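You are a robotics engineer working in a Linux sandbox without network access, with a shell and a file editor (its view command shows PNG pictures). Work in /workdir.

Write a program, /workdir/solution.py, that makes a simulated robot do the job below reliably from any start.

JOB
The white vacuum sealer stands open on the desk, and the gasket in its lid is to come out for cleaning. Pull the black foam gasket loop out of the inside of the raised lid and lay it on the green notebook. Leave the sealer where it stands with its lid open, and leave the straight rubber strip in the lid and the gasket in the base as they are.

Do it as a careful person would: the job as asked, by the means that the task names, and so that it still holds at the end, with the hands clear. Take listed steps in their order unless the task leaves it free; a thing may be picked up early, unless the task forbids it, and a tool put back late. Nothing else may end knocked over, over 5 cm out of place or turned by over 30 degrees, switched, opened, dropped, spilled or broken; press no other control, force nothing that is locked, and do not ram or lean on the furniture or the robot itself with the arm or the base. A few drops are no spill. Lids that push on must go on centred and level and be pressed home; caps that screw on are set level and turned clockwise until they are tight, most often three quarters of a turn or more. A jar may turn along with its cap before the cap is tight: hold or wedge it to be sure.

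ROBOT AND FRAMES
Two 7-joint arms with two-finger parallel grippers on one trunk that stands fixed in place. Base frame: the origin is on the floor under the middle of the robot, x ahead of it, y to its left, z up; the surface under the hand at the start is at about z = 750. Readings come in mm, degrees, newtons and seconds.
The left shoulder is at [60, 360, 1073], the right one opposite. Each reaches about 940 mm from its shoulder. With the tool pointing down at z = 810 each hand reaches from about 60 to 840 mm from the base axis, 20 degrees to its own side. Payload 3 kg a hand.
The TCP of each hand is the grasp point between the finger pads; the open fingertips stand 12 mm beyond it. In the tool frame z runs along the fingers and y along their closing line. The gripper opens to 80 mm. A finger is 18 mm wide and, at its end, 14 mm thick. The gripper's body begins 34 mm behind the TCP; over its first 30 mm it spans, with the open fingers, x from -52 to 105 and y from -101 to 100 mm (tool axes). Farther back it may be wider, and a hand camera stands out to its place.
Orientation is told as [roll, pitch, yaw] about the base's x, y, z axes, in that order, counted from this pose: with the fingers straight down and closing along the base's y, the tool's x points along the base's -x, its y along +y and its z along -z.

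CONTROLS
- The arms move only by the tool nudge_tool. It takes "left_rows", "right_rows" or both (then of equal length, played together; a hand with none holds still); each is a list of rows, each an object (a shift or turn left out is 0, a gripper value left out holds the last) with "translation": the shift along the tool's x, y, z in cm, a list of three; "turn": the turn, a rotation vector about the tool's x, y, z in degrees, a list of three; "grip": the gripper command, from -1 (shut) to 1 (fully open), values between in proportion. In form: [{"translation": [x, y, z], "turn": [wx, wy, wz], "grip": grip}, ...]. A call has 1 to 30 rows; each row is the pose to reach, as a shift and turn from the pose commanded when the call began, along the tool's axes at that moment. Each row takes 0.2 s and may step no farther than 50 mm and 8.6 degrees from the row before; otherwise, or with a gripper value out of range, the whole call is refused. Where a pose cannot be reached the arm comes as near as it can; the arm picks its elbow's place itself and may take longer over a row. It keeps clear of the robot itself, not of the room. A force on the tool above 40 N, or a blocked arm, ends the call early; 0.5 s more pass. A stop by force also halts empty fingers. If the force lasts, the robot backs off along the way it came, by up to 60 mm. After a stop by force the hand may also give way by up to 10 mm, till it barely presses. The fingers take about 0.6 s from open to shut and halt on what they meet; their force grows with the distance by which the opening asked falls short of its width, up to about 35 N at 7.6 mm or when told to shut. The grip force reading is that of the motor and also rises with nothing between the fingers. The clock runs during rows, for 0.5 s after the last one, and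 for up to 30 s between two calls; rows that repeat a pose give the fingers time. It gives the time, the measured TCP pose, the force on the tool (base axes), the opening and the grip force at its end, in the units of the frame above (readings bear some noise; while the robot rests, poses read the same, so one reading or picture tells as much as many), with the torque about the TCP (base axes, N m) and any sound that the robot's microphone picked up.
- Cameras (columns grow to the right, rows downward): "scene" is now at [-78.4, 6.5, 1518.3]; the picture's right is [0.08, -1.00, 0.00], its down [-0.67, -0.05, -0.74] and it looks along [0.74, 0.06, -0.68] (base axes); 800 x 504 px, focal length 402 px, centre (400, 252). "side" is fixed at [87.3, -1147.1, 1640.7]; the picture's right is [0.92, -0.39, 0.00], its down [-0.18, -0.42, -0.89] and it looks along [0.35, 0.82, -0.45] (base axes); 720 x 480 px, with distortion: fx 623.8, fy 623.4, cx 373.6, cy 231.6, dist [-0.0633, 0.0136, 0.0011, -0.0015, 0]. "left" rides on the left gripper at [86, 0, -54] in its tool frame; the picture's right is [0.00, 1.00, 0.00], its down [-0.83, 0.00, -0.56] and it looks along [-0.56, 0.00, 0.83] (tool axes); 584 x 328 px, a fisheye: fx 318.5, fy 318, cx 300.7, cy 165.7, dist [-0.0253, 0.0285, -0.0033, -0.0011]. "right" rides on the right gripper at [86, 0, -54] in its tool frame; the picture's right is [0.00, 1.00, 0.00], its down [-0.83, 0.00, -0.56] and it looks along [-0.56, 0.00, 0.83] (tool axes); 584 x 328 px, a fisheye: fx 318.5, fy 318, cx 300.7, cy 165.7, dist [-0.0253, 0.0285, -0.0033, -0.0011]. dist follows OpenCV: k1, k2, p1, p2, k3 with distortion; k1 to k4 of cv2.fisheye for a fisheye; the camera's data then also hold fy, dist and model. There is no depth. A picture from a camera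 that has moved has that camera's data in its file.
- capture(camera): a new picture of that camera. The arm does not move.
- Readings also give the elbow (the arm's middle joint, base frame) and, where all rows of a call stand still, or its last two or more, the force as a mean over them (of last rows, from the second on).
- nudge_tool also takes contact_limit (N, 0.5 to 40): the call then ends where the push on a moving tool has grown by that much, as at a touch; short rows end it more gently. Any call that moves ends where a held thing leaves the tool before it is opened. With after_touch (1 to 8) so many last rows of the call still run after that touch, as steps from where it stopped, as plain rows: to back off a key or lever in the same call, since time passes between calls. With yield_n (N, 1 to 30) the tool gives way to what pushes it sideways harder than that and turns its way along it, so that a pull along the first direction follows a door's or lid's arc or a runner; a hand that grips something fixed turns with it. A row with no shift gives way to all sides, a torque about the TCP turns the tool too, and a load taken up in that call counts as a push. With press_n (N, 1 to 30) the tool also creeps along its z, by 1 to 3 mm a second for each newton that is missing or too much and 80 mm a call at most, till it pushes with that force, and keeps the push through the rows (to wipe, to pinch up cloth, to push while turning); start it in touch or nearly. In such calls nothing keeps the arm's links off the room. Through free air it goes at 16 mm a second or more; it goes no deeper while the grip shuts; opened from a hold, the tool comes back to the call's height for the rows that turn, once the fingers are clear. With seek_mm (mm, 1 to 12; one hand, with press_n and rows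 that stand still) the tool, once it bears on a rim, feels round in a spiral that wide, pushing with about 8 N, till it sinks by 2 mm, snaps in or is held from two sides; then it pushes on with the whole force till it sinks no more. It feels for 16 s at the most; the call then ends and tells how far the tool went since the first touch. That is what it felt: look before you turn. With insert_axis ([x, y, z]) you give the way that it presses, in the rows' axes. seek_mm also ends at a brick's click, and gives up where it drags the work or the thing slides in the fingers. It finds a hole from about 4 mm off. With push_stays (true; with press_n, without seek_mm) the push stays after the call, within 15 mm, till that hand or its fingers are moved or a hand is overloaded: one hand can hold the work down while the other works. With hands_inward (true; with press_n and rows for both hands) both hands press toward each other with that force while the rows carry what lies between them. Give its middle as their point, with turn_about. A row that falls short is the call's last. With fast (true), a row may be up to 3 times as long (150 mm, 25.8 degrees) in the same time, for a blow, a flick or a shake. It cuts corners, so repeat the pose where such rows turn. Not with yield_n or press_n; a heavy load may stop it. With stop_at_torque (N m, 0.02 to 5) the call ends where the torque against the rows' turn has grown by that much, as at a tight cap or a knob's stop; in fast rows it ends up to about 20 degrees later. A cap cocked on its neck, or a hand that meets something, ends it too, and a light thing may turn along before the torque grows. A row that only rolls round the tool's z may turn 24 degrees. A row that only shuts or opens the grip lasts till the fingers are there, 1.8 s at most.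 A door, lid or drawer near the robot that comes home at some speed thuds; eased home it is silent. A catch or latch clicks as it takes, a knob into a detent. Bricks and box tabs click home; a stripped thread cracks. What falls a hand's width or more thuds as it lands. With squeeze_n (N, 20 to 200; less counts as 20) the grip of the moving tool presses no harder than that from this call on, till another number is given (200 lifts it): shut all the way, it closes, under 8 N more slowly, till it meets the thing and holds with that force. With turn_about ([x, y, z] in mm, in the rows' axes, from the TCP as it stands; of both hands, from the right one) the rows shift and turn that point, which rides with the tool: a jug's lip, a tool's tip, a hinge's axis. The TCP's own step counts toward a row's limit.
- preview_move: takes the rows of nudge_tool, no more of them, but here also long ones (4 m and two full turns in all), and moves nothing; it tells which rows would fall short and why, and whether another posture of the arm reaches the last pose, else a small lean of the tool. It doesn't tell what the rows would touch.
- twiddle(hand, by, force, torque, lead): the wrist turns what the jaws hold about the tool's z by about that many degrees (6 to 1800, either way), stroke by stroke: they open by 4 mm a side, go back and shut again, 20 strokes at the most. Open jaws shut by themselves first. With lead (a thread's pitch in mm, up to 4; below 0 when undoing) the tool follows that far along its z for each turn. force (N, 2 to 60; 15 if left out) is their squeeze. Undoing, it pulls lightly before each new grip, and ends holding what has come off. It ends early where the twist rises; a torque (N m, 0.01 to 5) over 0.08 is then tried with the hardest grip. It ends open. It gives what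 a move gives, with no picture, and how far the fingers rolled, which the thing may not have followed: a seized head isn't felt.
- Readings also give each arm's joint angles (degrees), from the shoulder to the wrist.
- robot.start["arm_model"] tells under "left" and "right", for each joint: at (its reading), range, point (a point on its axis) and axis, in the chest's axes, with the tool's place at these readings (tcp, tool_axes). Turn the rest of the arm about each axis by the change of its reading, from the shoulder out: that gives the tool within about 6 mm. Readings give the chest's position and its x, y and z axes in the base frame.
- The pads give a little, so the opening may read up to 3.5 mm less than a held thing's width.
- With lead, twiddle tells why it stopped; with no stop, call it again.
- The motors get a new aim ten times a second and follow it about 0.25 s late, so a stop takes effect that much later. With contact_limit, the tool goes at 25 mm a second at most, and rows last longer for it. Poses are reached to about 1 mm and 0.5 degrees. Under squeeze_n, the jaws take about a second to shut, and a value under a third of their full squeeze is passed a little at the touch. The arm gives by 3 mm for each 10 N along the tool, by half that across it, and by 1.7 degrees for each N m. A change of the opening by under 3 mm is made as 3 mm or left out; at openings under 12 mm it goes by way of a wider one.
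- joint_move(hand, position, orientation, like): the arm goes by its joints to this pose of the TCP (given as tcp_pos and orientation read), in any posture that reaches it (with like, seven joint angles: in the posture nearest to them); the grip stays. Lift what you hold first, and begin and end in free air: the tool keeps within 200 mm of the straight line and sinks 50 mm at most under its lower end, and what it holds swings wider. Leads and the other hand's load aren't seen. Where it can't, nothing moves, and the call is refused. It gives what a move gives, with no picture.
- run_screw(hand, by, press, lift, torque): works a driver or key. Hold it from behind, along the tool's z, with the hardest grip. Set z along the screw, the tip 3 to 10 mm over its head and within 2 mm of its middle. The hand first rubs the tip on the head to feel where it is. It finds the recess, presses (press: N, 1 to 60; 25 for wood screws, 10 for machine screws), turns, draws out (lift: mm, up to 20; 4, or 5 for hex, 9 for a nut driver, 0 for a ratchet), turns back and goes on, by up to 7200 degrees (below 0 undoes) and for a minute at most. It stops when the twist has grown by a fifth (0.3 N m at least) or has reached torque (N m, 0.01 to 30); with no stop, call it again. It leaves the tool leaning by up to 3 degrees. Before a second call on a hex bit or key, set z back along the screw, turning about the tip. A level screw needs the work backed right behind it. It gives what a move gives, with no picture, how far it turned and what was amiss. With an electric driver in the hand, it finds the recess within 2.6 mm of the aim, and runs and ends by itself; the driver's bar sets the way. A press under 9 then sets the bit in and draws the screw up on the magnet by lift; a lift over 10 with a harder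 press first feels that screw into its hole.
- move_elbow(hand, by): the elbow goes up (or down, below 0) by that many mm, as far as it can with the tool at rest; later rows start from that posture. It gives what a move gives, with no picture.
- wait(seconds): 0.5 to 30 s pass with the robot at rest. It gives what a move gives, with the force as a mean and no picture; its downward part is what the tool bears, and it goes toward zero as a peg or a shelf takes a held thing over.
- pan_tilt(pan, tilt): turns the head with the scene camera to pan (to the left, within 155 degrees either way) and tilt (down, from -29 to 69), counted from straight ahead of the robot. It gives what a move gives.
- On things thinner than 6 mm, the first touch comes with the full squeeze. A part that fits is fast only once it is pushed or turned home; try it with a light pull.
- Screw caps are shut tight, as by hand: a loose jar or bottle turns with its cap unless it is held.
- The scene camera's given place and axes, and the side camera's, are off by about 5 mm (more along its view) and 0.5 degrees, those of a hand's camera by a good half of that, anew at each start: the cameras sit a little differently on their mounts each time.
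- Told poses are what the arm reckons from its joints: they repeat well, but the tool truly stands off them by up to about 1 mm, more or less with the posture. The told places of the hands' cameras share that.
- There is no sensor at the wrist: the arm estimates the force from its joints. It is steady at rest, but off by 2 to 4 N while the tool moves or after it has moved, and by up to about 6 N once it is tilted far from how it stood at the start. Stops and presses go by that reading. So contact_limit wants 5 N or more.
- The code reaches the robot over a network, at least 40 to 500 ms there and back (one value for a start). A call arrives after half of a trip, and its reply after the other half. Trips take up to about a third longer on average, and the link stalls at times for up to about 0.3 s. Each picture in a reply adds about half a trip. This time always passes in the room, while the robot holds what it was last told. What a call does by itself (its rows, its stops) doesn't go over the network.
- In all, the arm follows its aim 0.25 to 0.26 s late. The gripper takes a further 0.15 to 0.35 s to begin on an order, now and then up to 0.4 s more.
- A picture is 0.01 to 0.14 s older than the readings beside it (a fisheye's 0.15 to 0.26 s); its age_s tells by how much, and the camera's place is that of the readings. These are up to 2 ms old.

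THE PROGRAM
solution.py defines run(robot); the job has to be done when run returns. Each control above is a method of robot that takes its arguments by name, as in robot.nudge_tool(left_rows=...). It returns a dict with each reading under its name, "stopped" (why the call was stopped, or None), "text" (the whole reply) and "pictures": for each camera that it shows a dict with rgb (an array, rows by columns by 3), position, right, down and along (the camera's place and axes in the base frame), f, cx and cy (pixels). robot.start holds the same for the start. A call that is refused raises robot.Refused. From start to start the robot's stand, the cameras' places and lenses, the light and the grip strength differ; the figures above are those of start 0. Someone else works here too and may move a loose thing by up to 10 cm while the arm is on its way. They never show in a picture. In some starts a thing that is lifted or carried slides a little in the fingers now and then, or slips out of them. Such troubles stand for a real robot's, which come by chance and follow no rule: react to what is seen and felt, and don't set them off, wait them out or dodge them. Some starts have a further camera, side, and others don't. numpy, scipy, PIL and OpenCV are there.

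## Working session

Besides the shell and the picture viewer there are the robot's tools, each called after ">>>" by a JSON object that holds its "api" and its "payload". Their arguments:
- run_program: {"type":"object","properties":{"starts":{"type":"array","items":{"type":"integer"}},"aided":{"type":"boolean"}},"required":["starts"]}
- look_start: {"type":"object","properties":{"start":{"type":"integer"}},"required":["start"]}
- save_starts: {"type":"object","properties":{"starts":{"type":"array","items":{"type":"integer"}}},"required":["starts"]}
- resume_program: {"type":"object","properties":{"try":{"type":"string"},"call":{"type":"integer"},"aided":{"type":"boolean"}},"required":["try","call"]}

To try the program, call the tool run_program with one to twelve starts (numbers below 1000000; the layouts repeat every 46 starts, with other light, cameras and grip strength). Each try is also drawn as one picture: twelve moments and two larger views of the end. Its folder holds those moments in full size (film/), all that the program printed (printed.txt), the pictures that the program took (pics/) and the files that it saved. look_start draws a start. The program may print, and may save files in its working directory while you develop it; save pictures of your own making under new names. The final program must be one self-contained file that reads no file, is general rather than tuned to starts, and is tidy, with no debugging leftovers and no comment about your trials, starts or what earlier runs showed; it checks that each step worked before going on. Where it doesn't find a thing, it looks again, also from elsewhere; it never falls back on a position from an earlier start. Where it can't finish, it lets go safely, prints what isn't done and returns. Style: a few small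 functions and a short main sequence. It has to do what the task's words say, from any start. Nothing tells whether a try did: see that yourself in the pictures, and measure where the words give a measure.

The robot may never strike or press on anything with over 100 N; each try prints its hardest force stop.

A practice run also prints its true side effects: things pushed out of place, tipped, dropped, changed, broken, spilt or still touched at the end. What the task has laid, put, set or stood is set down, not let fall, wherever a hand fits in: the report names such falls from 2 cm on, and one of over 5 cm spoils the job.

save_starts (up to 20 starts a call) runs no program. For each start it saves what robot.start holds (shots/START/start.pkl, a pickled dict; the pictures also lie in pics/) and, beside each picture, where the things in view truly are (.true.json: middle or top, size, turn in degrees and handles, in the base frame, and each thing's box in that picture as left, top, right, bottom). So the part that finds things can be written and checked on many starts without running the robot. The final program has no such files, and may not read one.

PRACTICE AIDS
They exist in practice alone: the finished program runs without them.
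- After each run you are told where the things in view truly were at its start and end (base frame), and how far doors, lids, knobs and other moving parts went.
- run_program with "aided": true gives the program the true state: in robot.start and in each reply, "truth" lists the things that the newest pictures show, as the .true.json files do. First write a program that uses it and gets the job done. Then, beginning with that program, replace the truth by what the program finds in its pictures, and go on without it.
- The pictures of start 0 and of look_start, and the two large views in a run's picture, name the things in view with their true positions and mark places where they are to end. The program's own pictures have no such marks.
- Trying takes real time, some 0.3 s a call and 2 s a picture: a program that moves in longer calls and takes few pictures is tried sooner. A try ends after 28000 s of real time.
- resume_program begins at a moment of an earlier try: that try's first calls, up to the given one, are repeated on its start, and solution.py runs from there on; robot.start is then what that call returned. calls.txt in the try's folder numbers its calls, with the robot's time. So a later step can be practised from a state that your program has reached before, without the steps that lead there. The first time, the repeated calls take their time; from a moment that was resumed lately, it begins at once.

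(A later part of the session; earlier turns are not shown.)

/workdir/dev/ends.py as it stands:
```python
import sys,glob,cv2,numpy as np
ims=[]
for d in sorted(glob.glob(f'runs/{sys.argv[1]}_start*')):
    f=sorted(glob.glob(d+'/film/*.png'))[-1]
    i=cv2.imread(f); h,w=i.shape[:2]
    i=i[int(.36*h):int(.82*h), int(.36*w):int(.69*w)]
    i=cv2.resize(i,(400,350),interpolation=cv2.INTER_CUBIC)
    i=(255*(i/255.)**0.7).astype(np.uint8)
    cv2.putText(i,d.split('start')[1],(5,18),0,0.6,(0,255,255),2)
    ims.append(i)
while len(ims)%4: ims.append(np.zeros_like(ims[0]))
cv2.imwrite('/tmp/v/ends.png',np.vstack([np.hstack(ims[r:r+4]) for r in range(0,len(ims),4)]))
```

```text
truly, at the start (base frame, mm): sealer lid middle [863.0, 18.0, 815.0], turned to 93.0 degrees (shut 0.0, open 93.0); notebook middle [590.0, -120.0, 756.0], turned -90.0 degrees; rubber sealing strip length middle [871.0, -108.0, 829.0], turned to -0.0 degrees (shut 0.0, open 50.0); rubber sealing strip length middle [865.0, -67.0, 829.0], turned to 0.0 degrees (shut 0.0, open 50.0); pink mouse top button middle [681.0, 367.0, 783.0], slid to -0.0 (shut 0.0, open 1.0); round mouse mat middle [668.0, 317.0, 751.0], turned -90.0 degrees; new sealing strip length middle [600.0, -474.0, 753.0], turned to -0.0 degrees (shut 0.0, open 50.0); pink mouse middle [679.0, 355.0, 769.0], turned -8.0 degrees; rubber sealing strip length middle [860.0, -25.0, 829.0], turned to 0.2 degrees (shut 0.0, open 50.0); pink mouse left button middle [670.0, 389.0, 774.0], slid to -0.0 (shut 0.0, open 1.0); escape key middle [762.0, 387.0, 861.0], slid to -0.0 (shut 0.0, open 3.0); pink mouse wheel middle [684.0, 391.0, 772.0], turned to 0.0 degrees (shut 0.0, open 360.0); pink mouse right button middle [698.0, 385.0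, 774.0], slid to -0.0 (shut 0.0, open 1.0); function one key middle [783.0, 355.0, 861.0], slid to -0.0 (shut 0.0, open 3.0); grave key middle [758.0, 384.0, 840.0], slid to -0.0 (shut 0.0, open 3.0); one key middle [768.0, 368.0, 840.0], slid to -0.0 (shut 0.0, open 3.0)
truly, at the end (base frame, mm): sealer lid middle [867.0, 18.0, 813.0], turned to 100.0 degrees (shut 0.0, open 93.0); new sealing strip length middle [600.0, -474.0, 753.0], turned to -0.0 degrees (shut 0.0, open 50.0); new sealing strip length middle [600.0, -516.0, 753.0], turned to -0.0 degrees (shut 0.0, open 50.0); pink mouse left button middle [670.0, 389.0, 774.0], slid to -0.0 (shut 0.0, open 1.0); pink mouse top button middle [681.0, 367.0, 783.0], slid to -0.0 (shut 0.0, open 1.0); pink mouse wheel middle [684.0, 391.0, 772.0], turned to 0.0 degrees (shut 0.0, open 360.0); escape key middle [762.0, 387.0, 861.0], slid to -0.0 (shut 0.0, open 3.0); pink mouse middle [679.0, 355.0, 769.0], turned -8.0 degrees; new sealing strip length middle [600.0, -558.0, 753.0], turned to 0.0 degrees (shut 0.0, open 50.0); pink mouse right button middle [698.0, 385.0, 774.0], slid to -0.0 (shut 0.0, open 1.0); grave key middle [758.0, 384.0, 840.0], slid to -0.0 (shut 0.0, open 3.0); round mouse mat middle [668.0, 317.0, 751.0], turned -90.0 degrees; steel screw dish middle [662.0, -515.0, 760.0], turned -90.0 degrees; one key middle [768.0, 368.0, 840.0], slid to -0.0 (shut 0.0, open 3.0); tab key middle [757.0, 378.0, 822.0], slid to -0.0 (shut 0.0, open 3.0); function one key middle [783.0, 355.0, 861.0], slid to -0.0 (shut 0.0, open 3.0)
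truly, parts that move: sealer lid turns from 0 (shut) to 93 (open) degrees: 93 at the start, 93 to 100 on the way, 100 at the end; rubber sealing strip length turns from 0 (shut) to 50 (open) degrees: -0 at the start, -0 to -0 on the way, -0 at the end; rubber sealing strip length turns from 0 (shut) to 50 (open) degrees: 0 at the start, 0 to 0 on the way, 0 at the end; pink mouse top button slides from 0 (shut) to 1 (open) mm: -0 at the start, -0 to -0 on the way, -0 at the end; new sealing strip length turns from 0 (shut) to 50 (open) degrees: -0 at the start, -0 to -0 on the way, -0 at the end; rubber sealing strip length turns from 0 (shut) to 50 (open) degrees: 0.2 at the start, 0.2 to 0.2 on the way, 0.2 at the end; pink mouse left button slides from 0 (shut) to 1 (open) mm: -0 at the start, -0 to -0 on the way, -0 at the end; escape key slides from 0 (shut) to 3 (open) mm: -0 at the start, -0 to -0 on the way, -0 at the end
Done: the gasket lies on the notebook and the sealer stands open.

start 305: the program ran to its end; ended at 80 s after 46 calls; force stops 0; side effects: none; picture: runs/036_start305/film.png
truly, at the start (base frame, mm): sealer lid middle [813.0, 18.0, 815.0], turned to 93.0 degrees (shut 0.0, open 93.0); notebook middle [540.0, -120.0, 756.0], turned -90.0 degrees; escape key middle [712.0, 387.0, 861.0], slid to -0.0 (shut 0.0, open 3.0); function one key middle [733.0, 355.0, 861.0], slid to -0.0 (shut 0.0, open 3.0); function two key middle [743.0, 339.0, 861.0], slid to -0.0 (shut 0.0, open 3.0); function three key middle [753.0, 323.0, 861.0], slid to -0.0 (shut 0.0, open 3.0); grave key middle [708.0, 384.0, 840.0], slid to -0.0 (shut 0.0, open 3.0); one key middle [718.0, 368.0, 840.0], slid to -0.0 (shut 0.0, open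 3.0); function four key middle [763.0, 307.0, 861.0], slid to -0.0 (shut 0.0, open 3.0); two key middle [728.0, 352.0, 840.0], slid to -0.0 (shut 0.0, open 3.0); three key middle [738.0, 336.0, 840.0], slid to -0.0 (shut 0.0, open 3.0); four key middle [749.0, 320.0, 840.0], slid to -0.0 (shut 0.0, open 3.0); function five key middle [778.0, 283.0, 861.0], slid to -0.0 (shut 0.0, open 3.0); tab key middle [707.0, 378.0, 822.0], slid to -0.0 (shut 0.0, open 3.0); five key middle [759.0, 304.0, 840.0], slid to -0.0 (shut 0.0, open 3.0); q key middle [719.0, 358.0, 822.0], slid to -0.0 (shut 0.0, open 3.0)
truly, at the end (base frame, mm): sealer lid middle [817.0, 18.0, 813.0], turned to 100.0 degrees (shut 0.0, open 93.0); new sealing strip length middle [550.0, -474.0, 753.0], turned to -0.0 degrees (shut 0.0, open 50.0); escape key middle [712.0, 387.0, 861.0], slid to -0.0 (shut 0.0, open 3.0); pink mouse left button middle [620.0, 389.0, 774.0], slid to -0.0 (shut 0.0, open 1.0); grave key middle [708.0, 384.0, 840.0], slid to -0.0 (shut 0.0, open 3.0); new sealing strip length middle [550.0, -516.0, 753.0], turned to -0.0 degrees (shut 0.0, open 50.0); pink mouse middle [629.0, 355.0, 769.0], turned -8.0 degrees; pink mouse right button middle [648.0, 385.0, 774.0], slid to -0.0 (shut 0.0, open 1.0); one key middle [718.0, 368.0, 840.0], slid to -0.0 (shut 0.0, open 3.0); function one key middle [733.0, 355.0, 861.0], slid to -0.0 (shut 0.0, open 3.0); tab key middle [707.0, 378.0, 822.0], slid to -0.0 (shut 0.0, open 3.0); new sealing strip length middle [550.0, -558.0, 753.0], turned to 0.0 degrees (shut 0.0, open 50.0); two key middle [728.0, 352.0, 840.0], slid to -0.0 (shut 0.0, open 3.0); round mouse mat middle [618.0, 317.0, 751.0], turned -90.0 degrees; function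 two key middle [743.0, 339.0, 861.0], slid to -0.0 (shut 0.0, open 3.0); steel screw dish middle [612.0, -515.0, 760.0], turned -90.0 degrees
truly, parts that move: sealer lid turns from 0 (shut) to 93 (open) degrees: 93 at the start, 93 to 100 on the way, 100 at the end; escape key slides from 0 (shut) to 3 (open) mm: -0 at the start, -0 to -0 on the way, -0 at the end; function one key slides from 0 (shut) to 3 (open) mm: -0 at the start, -0 to -0 on the way, -0 at the end; function two key slides from 0 (shut) to 3 (open) mm: -0 at the start, -0 to -0 on the way, -0 at the end; function three key slides from 0 (shut) to 3 (open) mm: -0 at the start, -0 to -0 on the way, -0 at the end; grave key slides from 0 (shut) to 3 (open) mm: -0 at the start, -0 to -0 on the way, -0 at the end; one key slides from 0 (shut) to 3 (open) mm: -0 at the start, -0 to -0 on the way, -0 at the end; function four key slides from 0 (shut) to 3 (open) mm: -0 at the start, -0 to -0 on the way, -0 at the end
Done: the gasket lies on the notebook and the sealer stands open.

start 306: the program ran to its end; ended at 82 s after 46 calls; force stops 0; side effects: none; picture: runs/036_start306/film.png
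truly, at the start (base frame, mm): sealer lid middle [763.0, 18.0, 815.0], turned to 93.0 degrees (shut 0.0, open 93.0); escape key middle [662.0, 387.0, 861.0], slid to -0.0 (shut 0.0, open 3.0); function one key middle [683.0, 355.0, 861.0], slid to -0.0 (shut 0.0, open 3.0); pink mouse top button middle [581.0, 367.0, 783.0], slid to -0.0 (shut 0.0, open 1.0); function two key middle [693.0, 339.0, 861.0], slid to -0.0 (shut 0.0, open 3.0); grave key middle [658.0, 384.0, 840.0], slid to -0.0 (shut 0.0, open 3.0); one key middle [668.0, 368.0, 840.0], slid to -0.0 (shut 0.0, open 3.0); two key middle [678.0, 352.0, 840.0], slid to -0.0 (shut 0.0, open 3.0); function three key middle [703.0, 323.0, 861.0], slid to -0.0 (shut 0.0, open 3.0); pink mouse middle [579.0, 355.0, 769.0], turned -8.0 degrees; three key middle [688.0, 336.0, 840.0], slid to -0.0 (shut 0.0, open 3.0); round mouse mat middle [568.0, 317.0, 751.0], turned -90.0 degrees; tab key middle [657.0, 378.0, 822.0], slid to -0.0 (shut 0.0, open 3.0); pink mouse left button middle [570.0, 389.0, 774.0], slid to -0.0 (shut 0.0, open 1.0); q key middle [669.0, 358.0, 822.0], slid to -0.0 (shut 0.0, open 3.0); function four key middle [713.0, 307.0, 861.0], slid to -0.0 (shut 0.0, open 3.0)
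truly, at the end (base frame, mm): sealer lid middle [767.0, 18.0, 813.0], turned to 100.0 degrees (shut 0.0, open 93.0); escape key middle [662.0, 387.0, 861.0], slid to -0.0 (shut 0.0, open 3.0); grave key middle [658.0, 384.0, 840.0], slid to -0.0 (shut 0.0, open 3.0); pink mouse left button middle [570.0, 389.0, 774.0], slid to -0.0 (shut 0.0, open 1.0); function one key middle [683.0, 355.0, 861.0], slid to -0.0 (shut 0.0, open 3.0); one key middle [668.0, 368.0, 840.0], slid to -0.0 (shut 0.0, open 3.0); tab key middle [657.0, 378.0, 822.0], slid to -0.0 (shut 0.0, open 3.0); new sealing strip length middle [500.0, -474.0, 753.0], turned to -0.0 degrees (shut 0.0, open 50.0); pink mouse right button middle [598.0, 385.0, 774.0], slid to -0.0 (shut 0.0, open 1.0); function two key middle [693.0, 339.0, 861.0], slid to -0.0 (shut 0.0, open 3.0); two key middle [678.0, 352.0, 840.0], slid to -0.0 (shut 0.0, open 3.0); pink mouse middle [579.0, 355.0, 769.0], turned -8.0 degrees; q key middle [669.0, 358.0, 822.0], slid to -0.0 (shut 0.0, open 3.0); caps lock key middle [654.0, 374.0, 803.0], slid to -0.0 (shut 0.0, open 3.0); new sealing strip length middle [500.0, -516.0, 753.0], turned to -0.0 degrees (shut 0.0, open 50.0); three key middle [688.0, 336.0, 840.0], slid to -0.0 (shut 0.0, open 3.0)
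truly, parts that move: sealer lid turns from 0 (shut) to 93 (open) degrees: 93 at the start, 93 to 100 on the way, 100 at the end; escape key slides from 0 (shut) to 3 (open) mm: -0 at the start, -0 to -0 on the way, -0 at the end; function one key slides from 0 (shut) to 3 (open) mm: -0 at the start, -0 to -0 on the way, -0 at the end; pink mouse top button slides from 0 (shut) to 1 (open) mm: -0 at the start, -0 to -0 on the way, -0 at the end; function two key slides from 0 (shut) to 3 (open) mm: -0 at the start, -0 to -0 on the way, -0 at the end; grave key slides from 0 (shut) to 3 (open) mm: -0 at the start, -0 to -0 on the way, -0 at the end; one key slides from 0 (shut) to 3 (open) mm: -0 at the start, -0 to -0 on the way, -0 at the end; two key slides from 0 (shut) to 3 (open) mm: -0 at the start, -0 to -0 on the way, -0 at the end
Done: the gasket lies on the notebook and the sealer stands open.

start 17219: the program ran to its end; ended at 79 s after 46 calls; force stops 0; side effects: none; picture: runs/036_start17219/film.png
truly, at the start (base frame, mm): sealer lid middle [763.0, 18.0, 815.0], turned to 93.0 degrees (shut 0.0, open 93.0); stained hand towel middle [820.0, 247.0, 1013.0], its own corners [[699.0, 387.0, 898.0], [892.0, 80.0, 894.0], [923.0, 100.0, 846.0], [736.0, 404.0, 842.0]], 10% lying open; function five key middle [728.0, 283.0, 861.0], slid to -0.0 (shut 0.0, open 3.0); function four key middle [713.0, 307.0, 861.0], slid to -0.0 (shut 0.0, open 3.0); function six key middle [738.0, 267.0, 861.0], slid to -0.0 (shut 0.0, open 3.0); function three key middle [703.0, 323.0, 861.0], slid to -0.0 (shut 0.0, open 3.0); function seven key middle [749.0, 250.0, 861.0], slid to -0.0 (shut 0.0, open 3.0); function two key middle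 [693.0, 339.0, 861.0], slid to -0.0 (shut 0.0, open 3.0); function eight key middle [759.0, 234.0, 861.0], slid to -0.0 (shut 0.0, open 3.0); function one key middle [683.0, 355.0, 861.0], slid to -0.0 (shut 0.0, open 3.0); six key middle [719.0, 288.0, 840.0], slid to -0.0 (shut 0.0, open 3.0); five key middle [709.0, 304.0, 840.0], slid to -0.0 (shut 0.0, open 3.0); seven key middle [729.0, 272.0, 840.0], slid to -0.0 (shut 0.0, open 3.0); four key middle [699.0, 320.0, 840.0], slid to -0.0 (shut 0.0, open 3.0); eight key middle [739.0, 256.0, 840.0], slid to -0.0 (shut 0.0, open 3.0); function nine key middle [774.0, 210.0, 861.0], slid to -0.0 (shut 0.0, open 3.0)
truly, at the end (base frame, mm): sealer lid middle [767.0, 18.0, 813.0], turned to 100.0 degrees (shut 0.0, open 93.0); escape key middle [662.0, 387.0, 861.0], slid to -0.0 (shut 0.0, open 3.0); grave key middle [658.0, 384.0, 840.0], slid to -0.0 (shut 0.0, open 3.0); pink mouse left button middle [570.0, 389.0, 774.0], slid to -0.0 (shut 0.0, open 1.0); function one key middle [683.0, 355.0, 861.0], slid to -0.0 (shut 0.0, open 3.0); one key middle [668.0, 368.0, 840.0], slid to -0.0 (shut 0.0, open 3.0); tab key middle [657.0, 378.0, 822.0], slid to -0.0 (shut 0.0, open 3.0); new sealing strip length middle [500.0, -474.0, 753.0], turned to -0.0 degrees (shut 0.0, open 50.0); pink mouse right button middle [598.0, 385.0, 774.0], slid to -0.0 (shut 0.0, open 1.0); function two key middle [693.0, 339.0, 861.0], slid to -0.0 (shut 0.0, open 3.0); two key middle [678.0, 352.0, 840.0], slid to -0.0 (shut 0.0, open 3.0); pink mouse middle [579.0, 355.0, 769.0], turned -8.0 degrees; q key middle [669.0, 358.0, 822.0], slid to -0.0 (shut 0.0, open 3.0); caps lock key middle [654.0, 374.0, 803.0], slid to -0.0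 (shut 0.0, open 3.0); new sealing strip length middle [500.0, -516.0, 753.0], turned to -0.0 degrees (shut 0.0, open 50.0); three key middle [688.0, 336.0, 840.0], slid to -0.0 (shut 0.0, open 3.0)
truly, parts that move: sealer lid turns from 0 (shut) to 93 (open) degrees: 93 at the start, 93 to 100 on the way, 100 at the end; function five key slides from 0 (shut) to 3 (open) mm: -0 at the start, -0 to -0 on the way, -0 at the end; function four key slides from 0 (shut) to 3 (open) mm: -0 at the start, -0 to -0 on the way, -0 at the end; function six key slides from 0 (shut) to 3 (open) mm: -0 at the start, -0 to -0 on the way, -0 at the end; function three key slides from 0 (shut) to 3 (open) mm: -0 at the start, -0 to -0 on the way, -0 at the end; function seven key slides from 0 (shut) to 3 (open) mm: -0 at the start, -0 to -0 on the way, -0 at the end; function two key slides from 0 (shut) to 3 (open) mm: -0 at the start, -0 to -0 on the way, -0 at the end; function eight key slides from 0 (shut) to 3 (open) mm: -0 at the start, -0 to -0 on the way, -0 at the end
Done: the gasket lies on the notebook and the sealer stands open.

start 88031: the program ran to its end; ended at 89 s after 46 calls; force stops 0; side effects: none; picture: runs/036_start88031/film.png
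truly, at the start (base frame, mm): sealer lid middle [863.0, 18.0, 815.0], turned to 93.0 degrees (shut 0.0, open 93.0); function two key middle [793.0, 339.0, 861.0], slid to -0.0 (shut 0.0, open 3.0); function three key middle [803.0, 323.0, 861.0], slid to -0.0 (shut 0.0, open 3.0); function one key middle [782.0, 355.0, 861.0], slid to -0.0 (shut 0.0, open 3.0); function four key middle [813.0, 307.0, 861.0], slid to -0.0 (shut 0.0, open 3.0); escape key middle [762.0, 387.0, 861.0], slid to -0.0 (shut 0.0, open 3.0); function five key middle [828.0, 283.0, 861.0], slid to -0.0 (shut 0.0, open 3.0); three key middle [788.0, 336.0, 840.0], slid to -0.0 (shut 0.0, open 3.0); four key middle [799.0, 320.0, 840.0], slid to -0.0 (shut 0.0, open 3.0); two key middle [778.0, 352.0, 840.0], slid to -0.0 (shut 0.0, open 3.0); five key middle [809.0, 304.0, 840.0], slid to -0.0 (shut 0.0, open 3.0); function six key middle [838.0, 267.0, 861.0], slid to -0.0 (shut 0.0, open 3.0); one key middle [768.0, 368.0, 840.0], slid to -0.0 (shut 0.0, open 3.0); six key middle [819.0, 288.0, 840.0], slid to -0.0 (shut 0.0, open 3.0); grave key middle [758.0, 384.0, 840.0], slid to -0.0 (shut 0.0, open 3.0); function seven key middle [849.0, 251.0, 861.0], slid to -0.0 (shut 0.0, open 3.0)
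truly, at the end (base frame, mm): sealer lid middle [867.0, 18.0, 813.0], turned to 100.0 degrees (shut 0.0, open 93.0); new sealing strip length middle [600.0, -474.0, 753.0], turned to -0.0 degrees (shut 0.0, open 50.0); new sealing strip length middle [600.0, -516.0, 753.0], turned to -0.0 degrees (shut 0.0, open 50.0); pink mouse left button middle [670.0, 389.0, 774.0], slid to -0.0 (shut 0.0, open 1.0); pink mouse top button middle [681.0, 367.0, 783.0], slid to -0.0 (shut 0.0, open 1.0); pink mouse wheel middle [684.0, 392.0, 772.0], turned to 0.0 degrees (shut 0.0, open 360.0); escape key middle [762.0, 387.0, 861.0], slid to -0.0 (shut 0.0, open 3.0); new sealing strip length middle [600.0, -558.0, 753.0], turned to 0.0 degrees (shut 0.0, open 50.0); pink mouse middle [679.0, 355.0, 769.0], turned -8.0 degrees; pink mouse right button middle [697.0, 385.0, 774.0], slid to -0.0 (shut 0.0, open 1.0); grave key middle [758.0, 384.0, 840.0], slid to -0.0 (shut 0.0, open 3.0); round mouse mat middle [667.0, 317.0, 751.0], turned -90.0 degrees; steel screw dish middle [662.0, -515.0, 760.0], turned -90.0 degrees; one key middle [768.0, 368.0, 840.0], slid to -0.0 (shut 0.0, open 3.0); tab key middle [757.0, 378.0, 822.0], slid to -0.0 (shut 0.0, open 3.0); function one key middle [782.0, 355.0, 861.0], slid to -0.0 (shut 0.0, open 3.0)
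truly, parts that move: sealer lid turns from 0 (shut) to 93 (open) degrees: 93 at the start, 93 to 100 on the way, 100 at the end; function two key slides from 0 (shut) to 3 (open) mm: -0 at the start, -0 to -0 on the way, -0 at the end; function three key slides from 0 (shut) to 3 (open) mm: -0 at the start, -0 to -0 on the way, -0 at the end; function one key slides from 0 (shut) to 3 (open) mm: -0 at the start, -0 to -0 on the way, -0 at the end; function four key slides from 0 (shut) to 3 (open) mm: -0 at the start, -0 to -0 on the way, -0 at the end; escape key slides from 0 (shut) to 3 (open) mm: -0 at the start, -0 to -0 on the way, -0 at the end; function five key slides from 0 (shut) to 3 (open) mm: -0 at the start, -0 to -0 on the way, -0 at the end; three key slides from 0 (shut) to 3 (open) mm: -0 at the start, -0 to -0 on the way, -0 at the end
Done: the gasket lies on the notebook and the sealer stands open.

start 204577: the program ran to its end; ended at 80 s after 46 calls; force stops 0; side effects: none; picture: runs/036_start204577/film.png
truly, at the start (base frame, mm): sealer lid middle [763.0, 18.0, 815.0], turned to 93.0 degrees (shut 0.0, open 93.0); function three key middle [703.0, 323.0, 861.0], slid to -0.0 (shut 0.0, open 3.0); function two key middle [693.0, 339.0, 861.0], slid to -0.0 (shut 0.0, open 3.0); function four key middle [713.0, 307.0, 861.0], slid to -0.0 (shut 0.0, open 3.0); function one key middle [683.0, 355.0, 861.0], slid to -0.0 (shut 0.0, open 3.0); function five key middle [728.0, 283.0, 861.0], slid to -0.0 (shut 0.0, open 3.0); four key middle [699.0, 320.0, 840.0], slid to -0.0 (shut 0.0, open 3.0); three key middle [688.0, 336.0, 840.0], slid to -0.0 (shut 0.0, open 3.0); escape key middle [662.0, 387.0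, 861.0], slid to -0.0 (shut 0.0, open 3.0); function six key middle [738.0, 267.0, 861.0], slid to -0.0 (shut 0.0, open 3.0); five key middle [709.0, 304.0, 840.0], slid to -0.0 (shut 0.0, open 3.0); two key middle [678.0, 352.0, 840.0], slid to -0.0 (shut 0.0, open 3.0); six key middle [719.0, 288.0, 840.0], slid to -0.0 (shut 0.0, open 3.0); one key middle [668.0, 368.0, 840.0], slid to -0.0 (shut 0.0, open 3.0); function seven key middle [749.0, 250.0, 861.0], slid to -0.0 (shut 0.0, open 3.0); seven key middle [729.0, 272.0, 840.0], slid to -0.0 (shut 0.0, open 3.0)
truly, at the end (base frame, mm): sealer lid middle [767.0, 18.0, 813.0], turned to 100.0 degrees (shut 0.0, open 93.0); escape key middle [662.0, 387.0, 861.0], slid to -0.0 (shut 0.0, open 3.0); grave key middle [658.0, 384.0, 840.0], slid to -0.0 (shut 0.0, open 3.0); pink mouse left button middle [570.0, 389.0, 774.0], slid to -0.0 (shut 0.0, open 1.0); function one key middle [683.0, 355.0, 861.0], slid to -0.0 (shut 0.0, open 3.0); one key middle [668.0, 368.0, 840.0], slid to -0.0 (shut 0.0, open 3.0); tab key middle [657.0, 378.0, 822.0], slid to -0.0 (shut 0.0, open 3.0); new sealing strip length middle [500.0, -474.0, 753.0], turned to -0.0 degrees (shut 0.0, open 50.0); pink mouse right button middle [598.0, 385.0, 774.0], slid to -0.0 (shut 0.0, open 1.0); function two key middle [693.0, 339.0, 861.0], slid to -0.0 (shut 0.0, open 3.0); two key middle [678.0, 352.0, 840.0], slid to -0.0 (shut 0.0, open 3.0); pink mouse middle [579.0, 355.0, 769.0], turned -8.0 degrees; q key middle [669.0, 358.0, 822.0], slid to -0.0 (shut 0.0, open 3.0); caps lock key middle [654.0, 374.0, 803.0], slid to -0.0 (shut 0.0, open 3.0); new sealing strip length middle [500.0, -516.0, 753.0], turned to -0.0 degrees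 (shut 0.0, open 50.0); three key middle [688.0, 336.0, 840.0], slid to -0.0 (shut 0.0, open 3.0)
truly, parts that move: sealer lid turns from 0 (shut) to 93 (open) degrees: 93 at the start, 93 to 100 on the way, 100 at the end; function three key slides from 0 (shut) to 3 (open) mm: -0 at the start, -0 to -0 on the way, -0 at the end; function two key slides from 0 (shut) to 3 (open) mm: -0 at the start, -0 to -0 on the way, -0 at the end; function four key slides from 0 (shut) to 3 (open) mm: -0 at the start, -0 to -0 on the way, -0 at the end; function one key slides from 0 (shut) to 3 (open) mm: -0 at the start, -0 to -0 on the way, -0 at the end; function five key slides from 0 (shut) to 3 (open) mm: -0 at the start, -0 to -0 on the way, -0 at the end; four key slides from 0 (shut) to 3 (open) mm: -0 at the start, -0 to -0 on the way, -0 at the end; three key slides from 0 (shut) to 3 (open) mm: -0 at the start, -0 to -0 on the way, -0 at the end
Done: the gasket lies on the notebook and the sealer stands open.

start 466120: the program ran to its end; ended at 131 s after 68 calls; force stops 0; side effects: none; picture: runs/036_start466120/film.png
truly, at the start (base frame, mm): sealer lid middle [813.0, 68.0, 815.0], turned to 93.0 degrees (shut 0.0, open 93.0); notebook middle [540.0, -70.0, 756.0], turned -90.0 degrees; scrap of tape middle [637.0, 118.0, 751.0], turned -70.0 degrees; round mouse mat middle [618.0, 367.0, 751.0], turned -90.0 degrees; function three key middle [753.0, 373.0, 861.0], slid to -0.0 (shut 0.0, open 3.0); function four key middle [763.0, 357.0, 861.0], slid to -0.0 (shut 0.0, open 3.0); function two key middle [743.0, 389.0, 861.0], slid to -0.0 (shut 0.0, open 3.0); function one key middle [733.0, 405.0, 861.0], slid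 to -0.0 (shut 0.0, open 3.0); rubber sealing strip length middle [787.0, 191.0, 829.0], turned to -0.0 degrees (shut 0.0, open 50.0); function five key middle [778.0, 333.0, 861.0], slid to -0.0 (shut 0.0, open 3.0); pink mouse middle [629.0, 405.0, 769.0], turned -8.0 degrees; new sealing strip length middle [550.0, -424.0, 753.0], turned to -0.0 degrees (shut 0.0, open 50.0); function six key middle [788.0, 317.0, 861.0], slid to -0.0 (shut 0.0, open 3.0); four key middle [749.0, 370.0, 840.0], slid to -0.0 (shut 0.0, open 3.0); five key middle [759.0, 354.0, 840.0], slid to -0.0 (shut 0.0, open 3.0); three key middle [738.0, 386.0, 840.0], slid to -0.0 (shut 0.0, open 3.0)
truly, at the end (base frame, mm): sealer lid middle [817.0, 68.0, 813.0], turned to 100.0 degrees (shut 0.0, open 93.0); new sealing strip length middle [550.0, -424.0, 753.0], turned to -0.0 degrees (shut 0.0, open 50.0); new sealing strip length middle [550.0, -466.0, 753.0], turned to -0.0 degrees (shut 0.0, open 50.0); escape key middle [712.0, 437.0, 861.0], slid to -0.0 (shut 0.0, open 3.0); pink mouse left button middle [620.0, 439.0, 774.0], slid to -0.0 (shut 0.0, open 1.0); new sealing strip length middle [550.0, -508.0, 753.0], turned to 0.0 degrees (shut 0.0, open 50.0); grave key middle [708.0, 434.0, 840.0], slid to -0.0 (shut 0.0, open 3.0); pink mouse middle [629.0, 405.0, 769.0], turned -8.0 degrees; function one key middle [733.0, 405.0, 861.0], slid to -0.0 (shut 0.0, open 3.0); one key middle [718.0, 418.0, 840.0], slid to -0.0 (shut 0.0, open 3.0); pink mouse right button middle [648.0, 435.0, 774.0], slid to -0.0 (shut 0.0, open 1.0); steel screw dish middle [612.0, -465.0, 760.0], turned -90.0 degrees; round mouse mat middle [618.0, 367.0, 751.0], turned -90.0 degrees; tab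 key middle [707.0, 428.0, 822.0], slid to -0.0 (shut 0.0, open 3.0); new sealing strip middle [550.0, -550.0, 754.0], turned -90.0 degrees; two key middle [728.0, 402.0, 840.0], slid to -0.0 (shut 0.0, open 3.0)
truly, parts that move: sealer lid turns from 0 (shut) to 93 (open) degrees: 93 at the start, 93 to 100 on the way, 100 at the end; function three key slides from 0 (shut) to 3 (open) mm: -0 at the start, -0 to -0 on the way, -0 at the end; function four key slides from 0 (shut) to 3 (open) mm: -0 at the start, -0 to -0 on the way, -0 at the end; function two key slides from 0 (shut) to 3 (open) mm: -0 at the start, -0 to -0 on the way, -0 at the end; function one key slides from 0 (shut) to 3 (open) mm: -0 at the start, -0 to -0 on the way, -0 at the end; rubber sealing strip length turns from 0 (shut) to 50 (open) degrees: -0 at the start, -0 to -0 on the way, -0 at the end; function five key slides from 0 (shut) to 3 (open) mm: -0 at the start, -0 to -0 on the way, -0 at the end; new sealing strip length turns from 0 (shut) to 50 (open) degrees: -0 at the start, -0 to -0 on the way, -0 at the end
Trouble: the gasket slipped out of the fingers
Done: the gasket lies on the notebook and the sealer stands open.

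start 651908: the program ran to its end; ended at 91 s after 46 calls; force stops 0; side effects: none; picture: runs/036_start651908/film.png
truly, at the start (base frame, mm): sealer lid middle [813.0, 18.0, 815.0], turned to 93.0 degrees (shut 0.0, open 93.0); escape key middle [712.0, 387.0, 861.0], slid to -0.0 (shut 0.0, open 3.0); function one key middle [732.0, 355.0, 861.0], slid to -0.0 (shut 0.0, open 3.0); function two key middle [743.0, 339.0, 861.0], slid to -0.0 (shut 0.0, open 3.0); notebook middle [540.0, -120.0, 756.0], turned -90.0 degrees; function three key middle [753.0, 323.0, 861.0], slid to -0.0 (shut 0.0, open 3.0); grave key middle [708.0, 384.0, 840.0], slid to -0.0 (shut 0.0, open 3.0); one key middle [718.0, 368.0, 840.0], slid to -0.0 (shut 0.0, open 3.0); two key middle [728.0, 352.0, 840.0], slid to -0.0 (shut 0.0, open 3.0); function four key middle [763.0, 307.0, 861.0], slid to -0.0 (shut 0.0, open 3.0); pink mouse top button middle [631.0, 367.0, 783.0], slid to -0.0 (shut 0.0, open 1.0); three key middle [738.0, 336.0, 840.0], slid to -0.0 (shut 0.0, open 3.0); four key middle [749.0, 320.0, 840.0], slid to -0.0 (shut 0.0, open 3.0); tab key middle [707.0, 378.0, 822.0], slid to -0.0 (shut 0.0, open 3.0); q key middle [719.0, 358.0, 822.0], slid to -0.0 (shut 0.0, open 3.0); function five key middle [778.0, 283.0, 861.0], slid to -0.0 (shut 0.0, open 3.0)
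truly, at the end (base frame, mm): sealer lid middle [817.0, 18.0, 813.0], turned to 100.0 degrees (shut 0.0, open 93.0); new sealing strip length middle [550.0, -474.0, 753.0], turned to -0.0 degrees (shut 0.0, open 50.0); escape key middle [712.0, 387.0, 861.0], slid to -0.0 (shut 0.0, open 3.0); pink mouse left button middle [620.0, 389.0, 774.0], slid to -0.0 (shut 0.0, open 1.0); pink mouse top button middle [631.0, 367.0, 783.0], slid to -0.0 (shut 0.0, open 1.0); grave key middle [708.0, 384.0, 840.0], slid to -0.0 (shut 0.0, open 3.0); pink mouse wheel middle [634.0, 392.0, 772.0], turned to 0.0 degrees (shut 0.0, open 360.0); new sealing strip length middle [550.0, -516.0, 753.0], turned to -0.0 degrees (shut 0.0, open 50.0); pink mouse middle [629.0, 355.0, 769.0], turned -8.0 degrees; pink mouse right button middle [647.0, 385.0, 774.0], slid to -0.0 (shut 0.0, open 1.0); one key middle [718.0, 368.0, 840.0], slid to -0.0 (shut 0.0, open 3.0); function one key middle [732.0, 355.0, 861.0], slid to -0.0 (shut 0.0, open 3.0); tab key middle [707.0, 378.0, 822.0], slid to -0.0 (shut 0.0, open 3.0); new sealing strip length middle [550.0, -558.0, 753.0], turned to 0.0 degrees (shut 0.0, open 50.0); two key middle [728.0, 352.0, 840.0], slid to -0.0 (shut 0.0, open 3.0); round mouse mat middle [617.0, 317.0, 751.0], turned -90.0 degrees
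truly, parts that move: sealer lid turns from 0 (shut) to 93 (open) degrees: 93 at the start, 93 to 100 on the way, 100 at the end; escape key slides from 0 (shut) to 3 (open) mm: -0 at the start, -0 to -0 on the way, -0 at the end; function one key slides from 0 (shut) to 3 (open) mm: -0 at the start, -0 to -0 on the way, -0 at the end; function two key slides from 0 (shut) to 3 (open) mm: -0 at the start, -0 to -0 on the way, -0 at the end; function three key slides from 0 (shut) to 3 (open) mm: -0 at the start, -0 to -0 on the way, -0 at the end; grave key slides from 0 (shut) to 3 (open) mm: -0 at the start, -0 to -0 on the way, -0 at the end; one key slides from 0 (shut) to 3 (open) mm: -0 at the start, -0 to -0 on the way, -0 at the end; two key slides from 0 (shut) to 3 (open) mm: -0 at the start, -0 to -0 on the way, -0 at the end
Done: the gasket lies on the notebook and the sealer stands open.

start 930345: the program ran to its end; ended at 77 s after 49 calls; force stops 0; side effects: none; picture: runs/036_start930345/film.png
truly, at the start (base frame, mm): sealer lid middle [813.0, 18.0, 815.0], turned to 93.0 degrees (shut 0.0, open 93.0); function one key middle [732.0, 355.0, 861.0], slid to -0.0 (shut 0.0, open 3.0); function two key middle [743.0, 339.0, 861.0], slid to -0.0 (shut 0.0, open 3.0); function three key middle [753.0, 323.0, 861.0], slid to -0.0 (shut 0.0, open 3.0); escape key middle [712.0, 387.0, 861.0], slid to -0.0 (shut 0.0, open 3.0); function four key middle [763.0, 307.0, 861.0], slid to -0.0 (shut 0.0, open 3.0); two key middle [728.0, 352.0, 840.0], slid to -0.0 (shut 0.0, open 3.0); three key middle [738.0, 336.0, 840.0], slid to -0.0 (shut 0.0, open 3.0); one key middle [718.0, 368.0, 840.0], slid to -0.0 (shut 0.0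, open 3.0); four key middle [749.0, 320.0, 840.0], slid to -0.0 (shut 0.0, open 3.0); function five key middle [778.0, 283.0, 861.0], slid to -0.0 (shut 0.0, open 3.0); grave key middle [708.0, 384.0, 840.0], slid to -0.0 (shut 0.0, open 3.0); five key middle [759.0, 304.0, 840.0], slid to -0.0 (shut 0.0, open 3.0); function six key middle [788.0, 267.0, 861.0], slid to -0.0 (shut 0.0, open 3.0); six key middle [769.0, 288.0, 840.0], slid to -0.0 (shut 0.0, open 3.0); w key middle [730.0, 342.0, 822.0], slid to -0.0 (shut 0.0, open 3.0)
truly, at the end (base frame, mm): sealer lid middle [817.0, 18.0, 813.0], turned to 100.0 degrees (shut 0.0, open 93.0); new sealing strip length middle [550.0, -474.0, 753.0], turned to -0.0 degrees (shut 0.0, open 50.0); escape key middle [712.0, 387.0, 861.0], slid to -0.0 (shut 0.0, open 3.0); pink mouse left button middle [620.0, 389.0, 774.0], slid to -0.0 (shut 0.0, open 1.0); grave key middle [708.0, 384.0, 840.0], slid to -0.0 (shut 0.0, open 3.0); new sealing strip length middle [550.0, -516.0, 753.0], turned to -0.0 degrees (shut 0.0, open 50.0); pink mouse middle [629.0, 355.0, 769.0], turned -8.0 degrees; pink mouse right button middle [647.0, 385.0, 774.0], slid to -0.0 (shut 0.0, open 1.0); one key middle [718.0, 368.0, 840.0], slid to -0.0 (shut 0.0, open 3.0); function one key middle [732.0, 355.0, 861.0], slid to -0.0 (shut 0.0, open 3.0); tab key middle [707.0, 378.0, 822.0], slid to -0.0 (shut 0.0, open 3.0); new sealing strip length middle [550.0, -558.0, 753.0], turned to 0.0 degrees (shut 0.0, open 50.0); two key middle [728.0, 352.0, 840.0], slid to -0.0 (shut 0.0, open 3.0); round mouse mat middle [617.0, 317.0, 751.0], turned -90.0 degrees; function two key middle [743.0, 339.0, 861.0], slid to -0.0 (shut 0.0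, open 3.0); steel screw dish middle [612.0, -515.0, 760.0], turned -90.0 degrees
truly, parts that move: sealer lid turns from 0 (shut) to 93 (open) degrees: 93 at the start, 93 to 100 on the way, 100 at the end; function one key slides from 0 (shut) to 3 (open) mm: -0 at the start, -0 to -0 on the way, -0 at the end; function two key slides from 0 (shut) to 3 (open) mm: -0 at the start, -0 to -0 on the way, -0 at the end; function three key slides from 0 (shut) to 3 (open) mm: -0 at the start, -0 to -0 on the way, -0 at the end; escape key slides from 0 (shut) to 3 (open) mm: -0 at the start, -0 to -0 on the way, -0 at the end; function four key slides from 0 (shut) to 3 (open) mm: -0 at the start, -0 to -0 on the way, -0 at the end; two key slides from 0 (shut) to 3 (open) mm: -0 at the start, -0 to -0 on the way, -0 at the end; three key slides from 0 (shut) to 3 (open) mm: -0 at the start, -0 to -0 on the way, -0 at the end
Done: the gasket lies on the notebook and the sealer stands open.
```

```bash
cd /workdir && md5sum solution.py && wc -l solution.py && python dev/ends.py 036 && ls runs | grep ^036 && cat runs/036_start466120/printed.txt
```

```text
89425e37cb854ea8e9d80e9d6ae779f0  solution.py
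615 solution.py
036_start17219
036_start204577
036_start301
036_start302
036_start303
036_start304
036_start305
036_start306
036_start466120
036_start651908
036_start88031
036_start930345
Trouble: the gasket slipped out of the fingers
Done: the gasket lies on the notebook and the sealer stands open.
```

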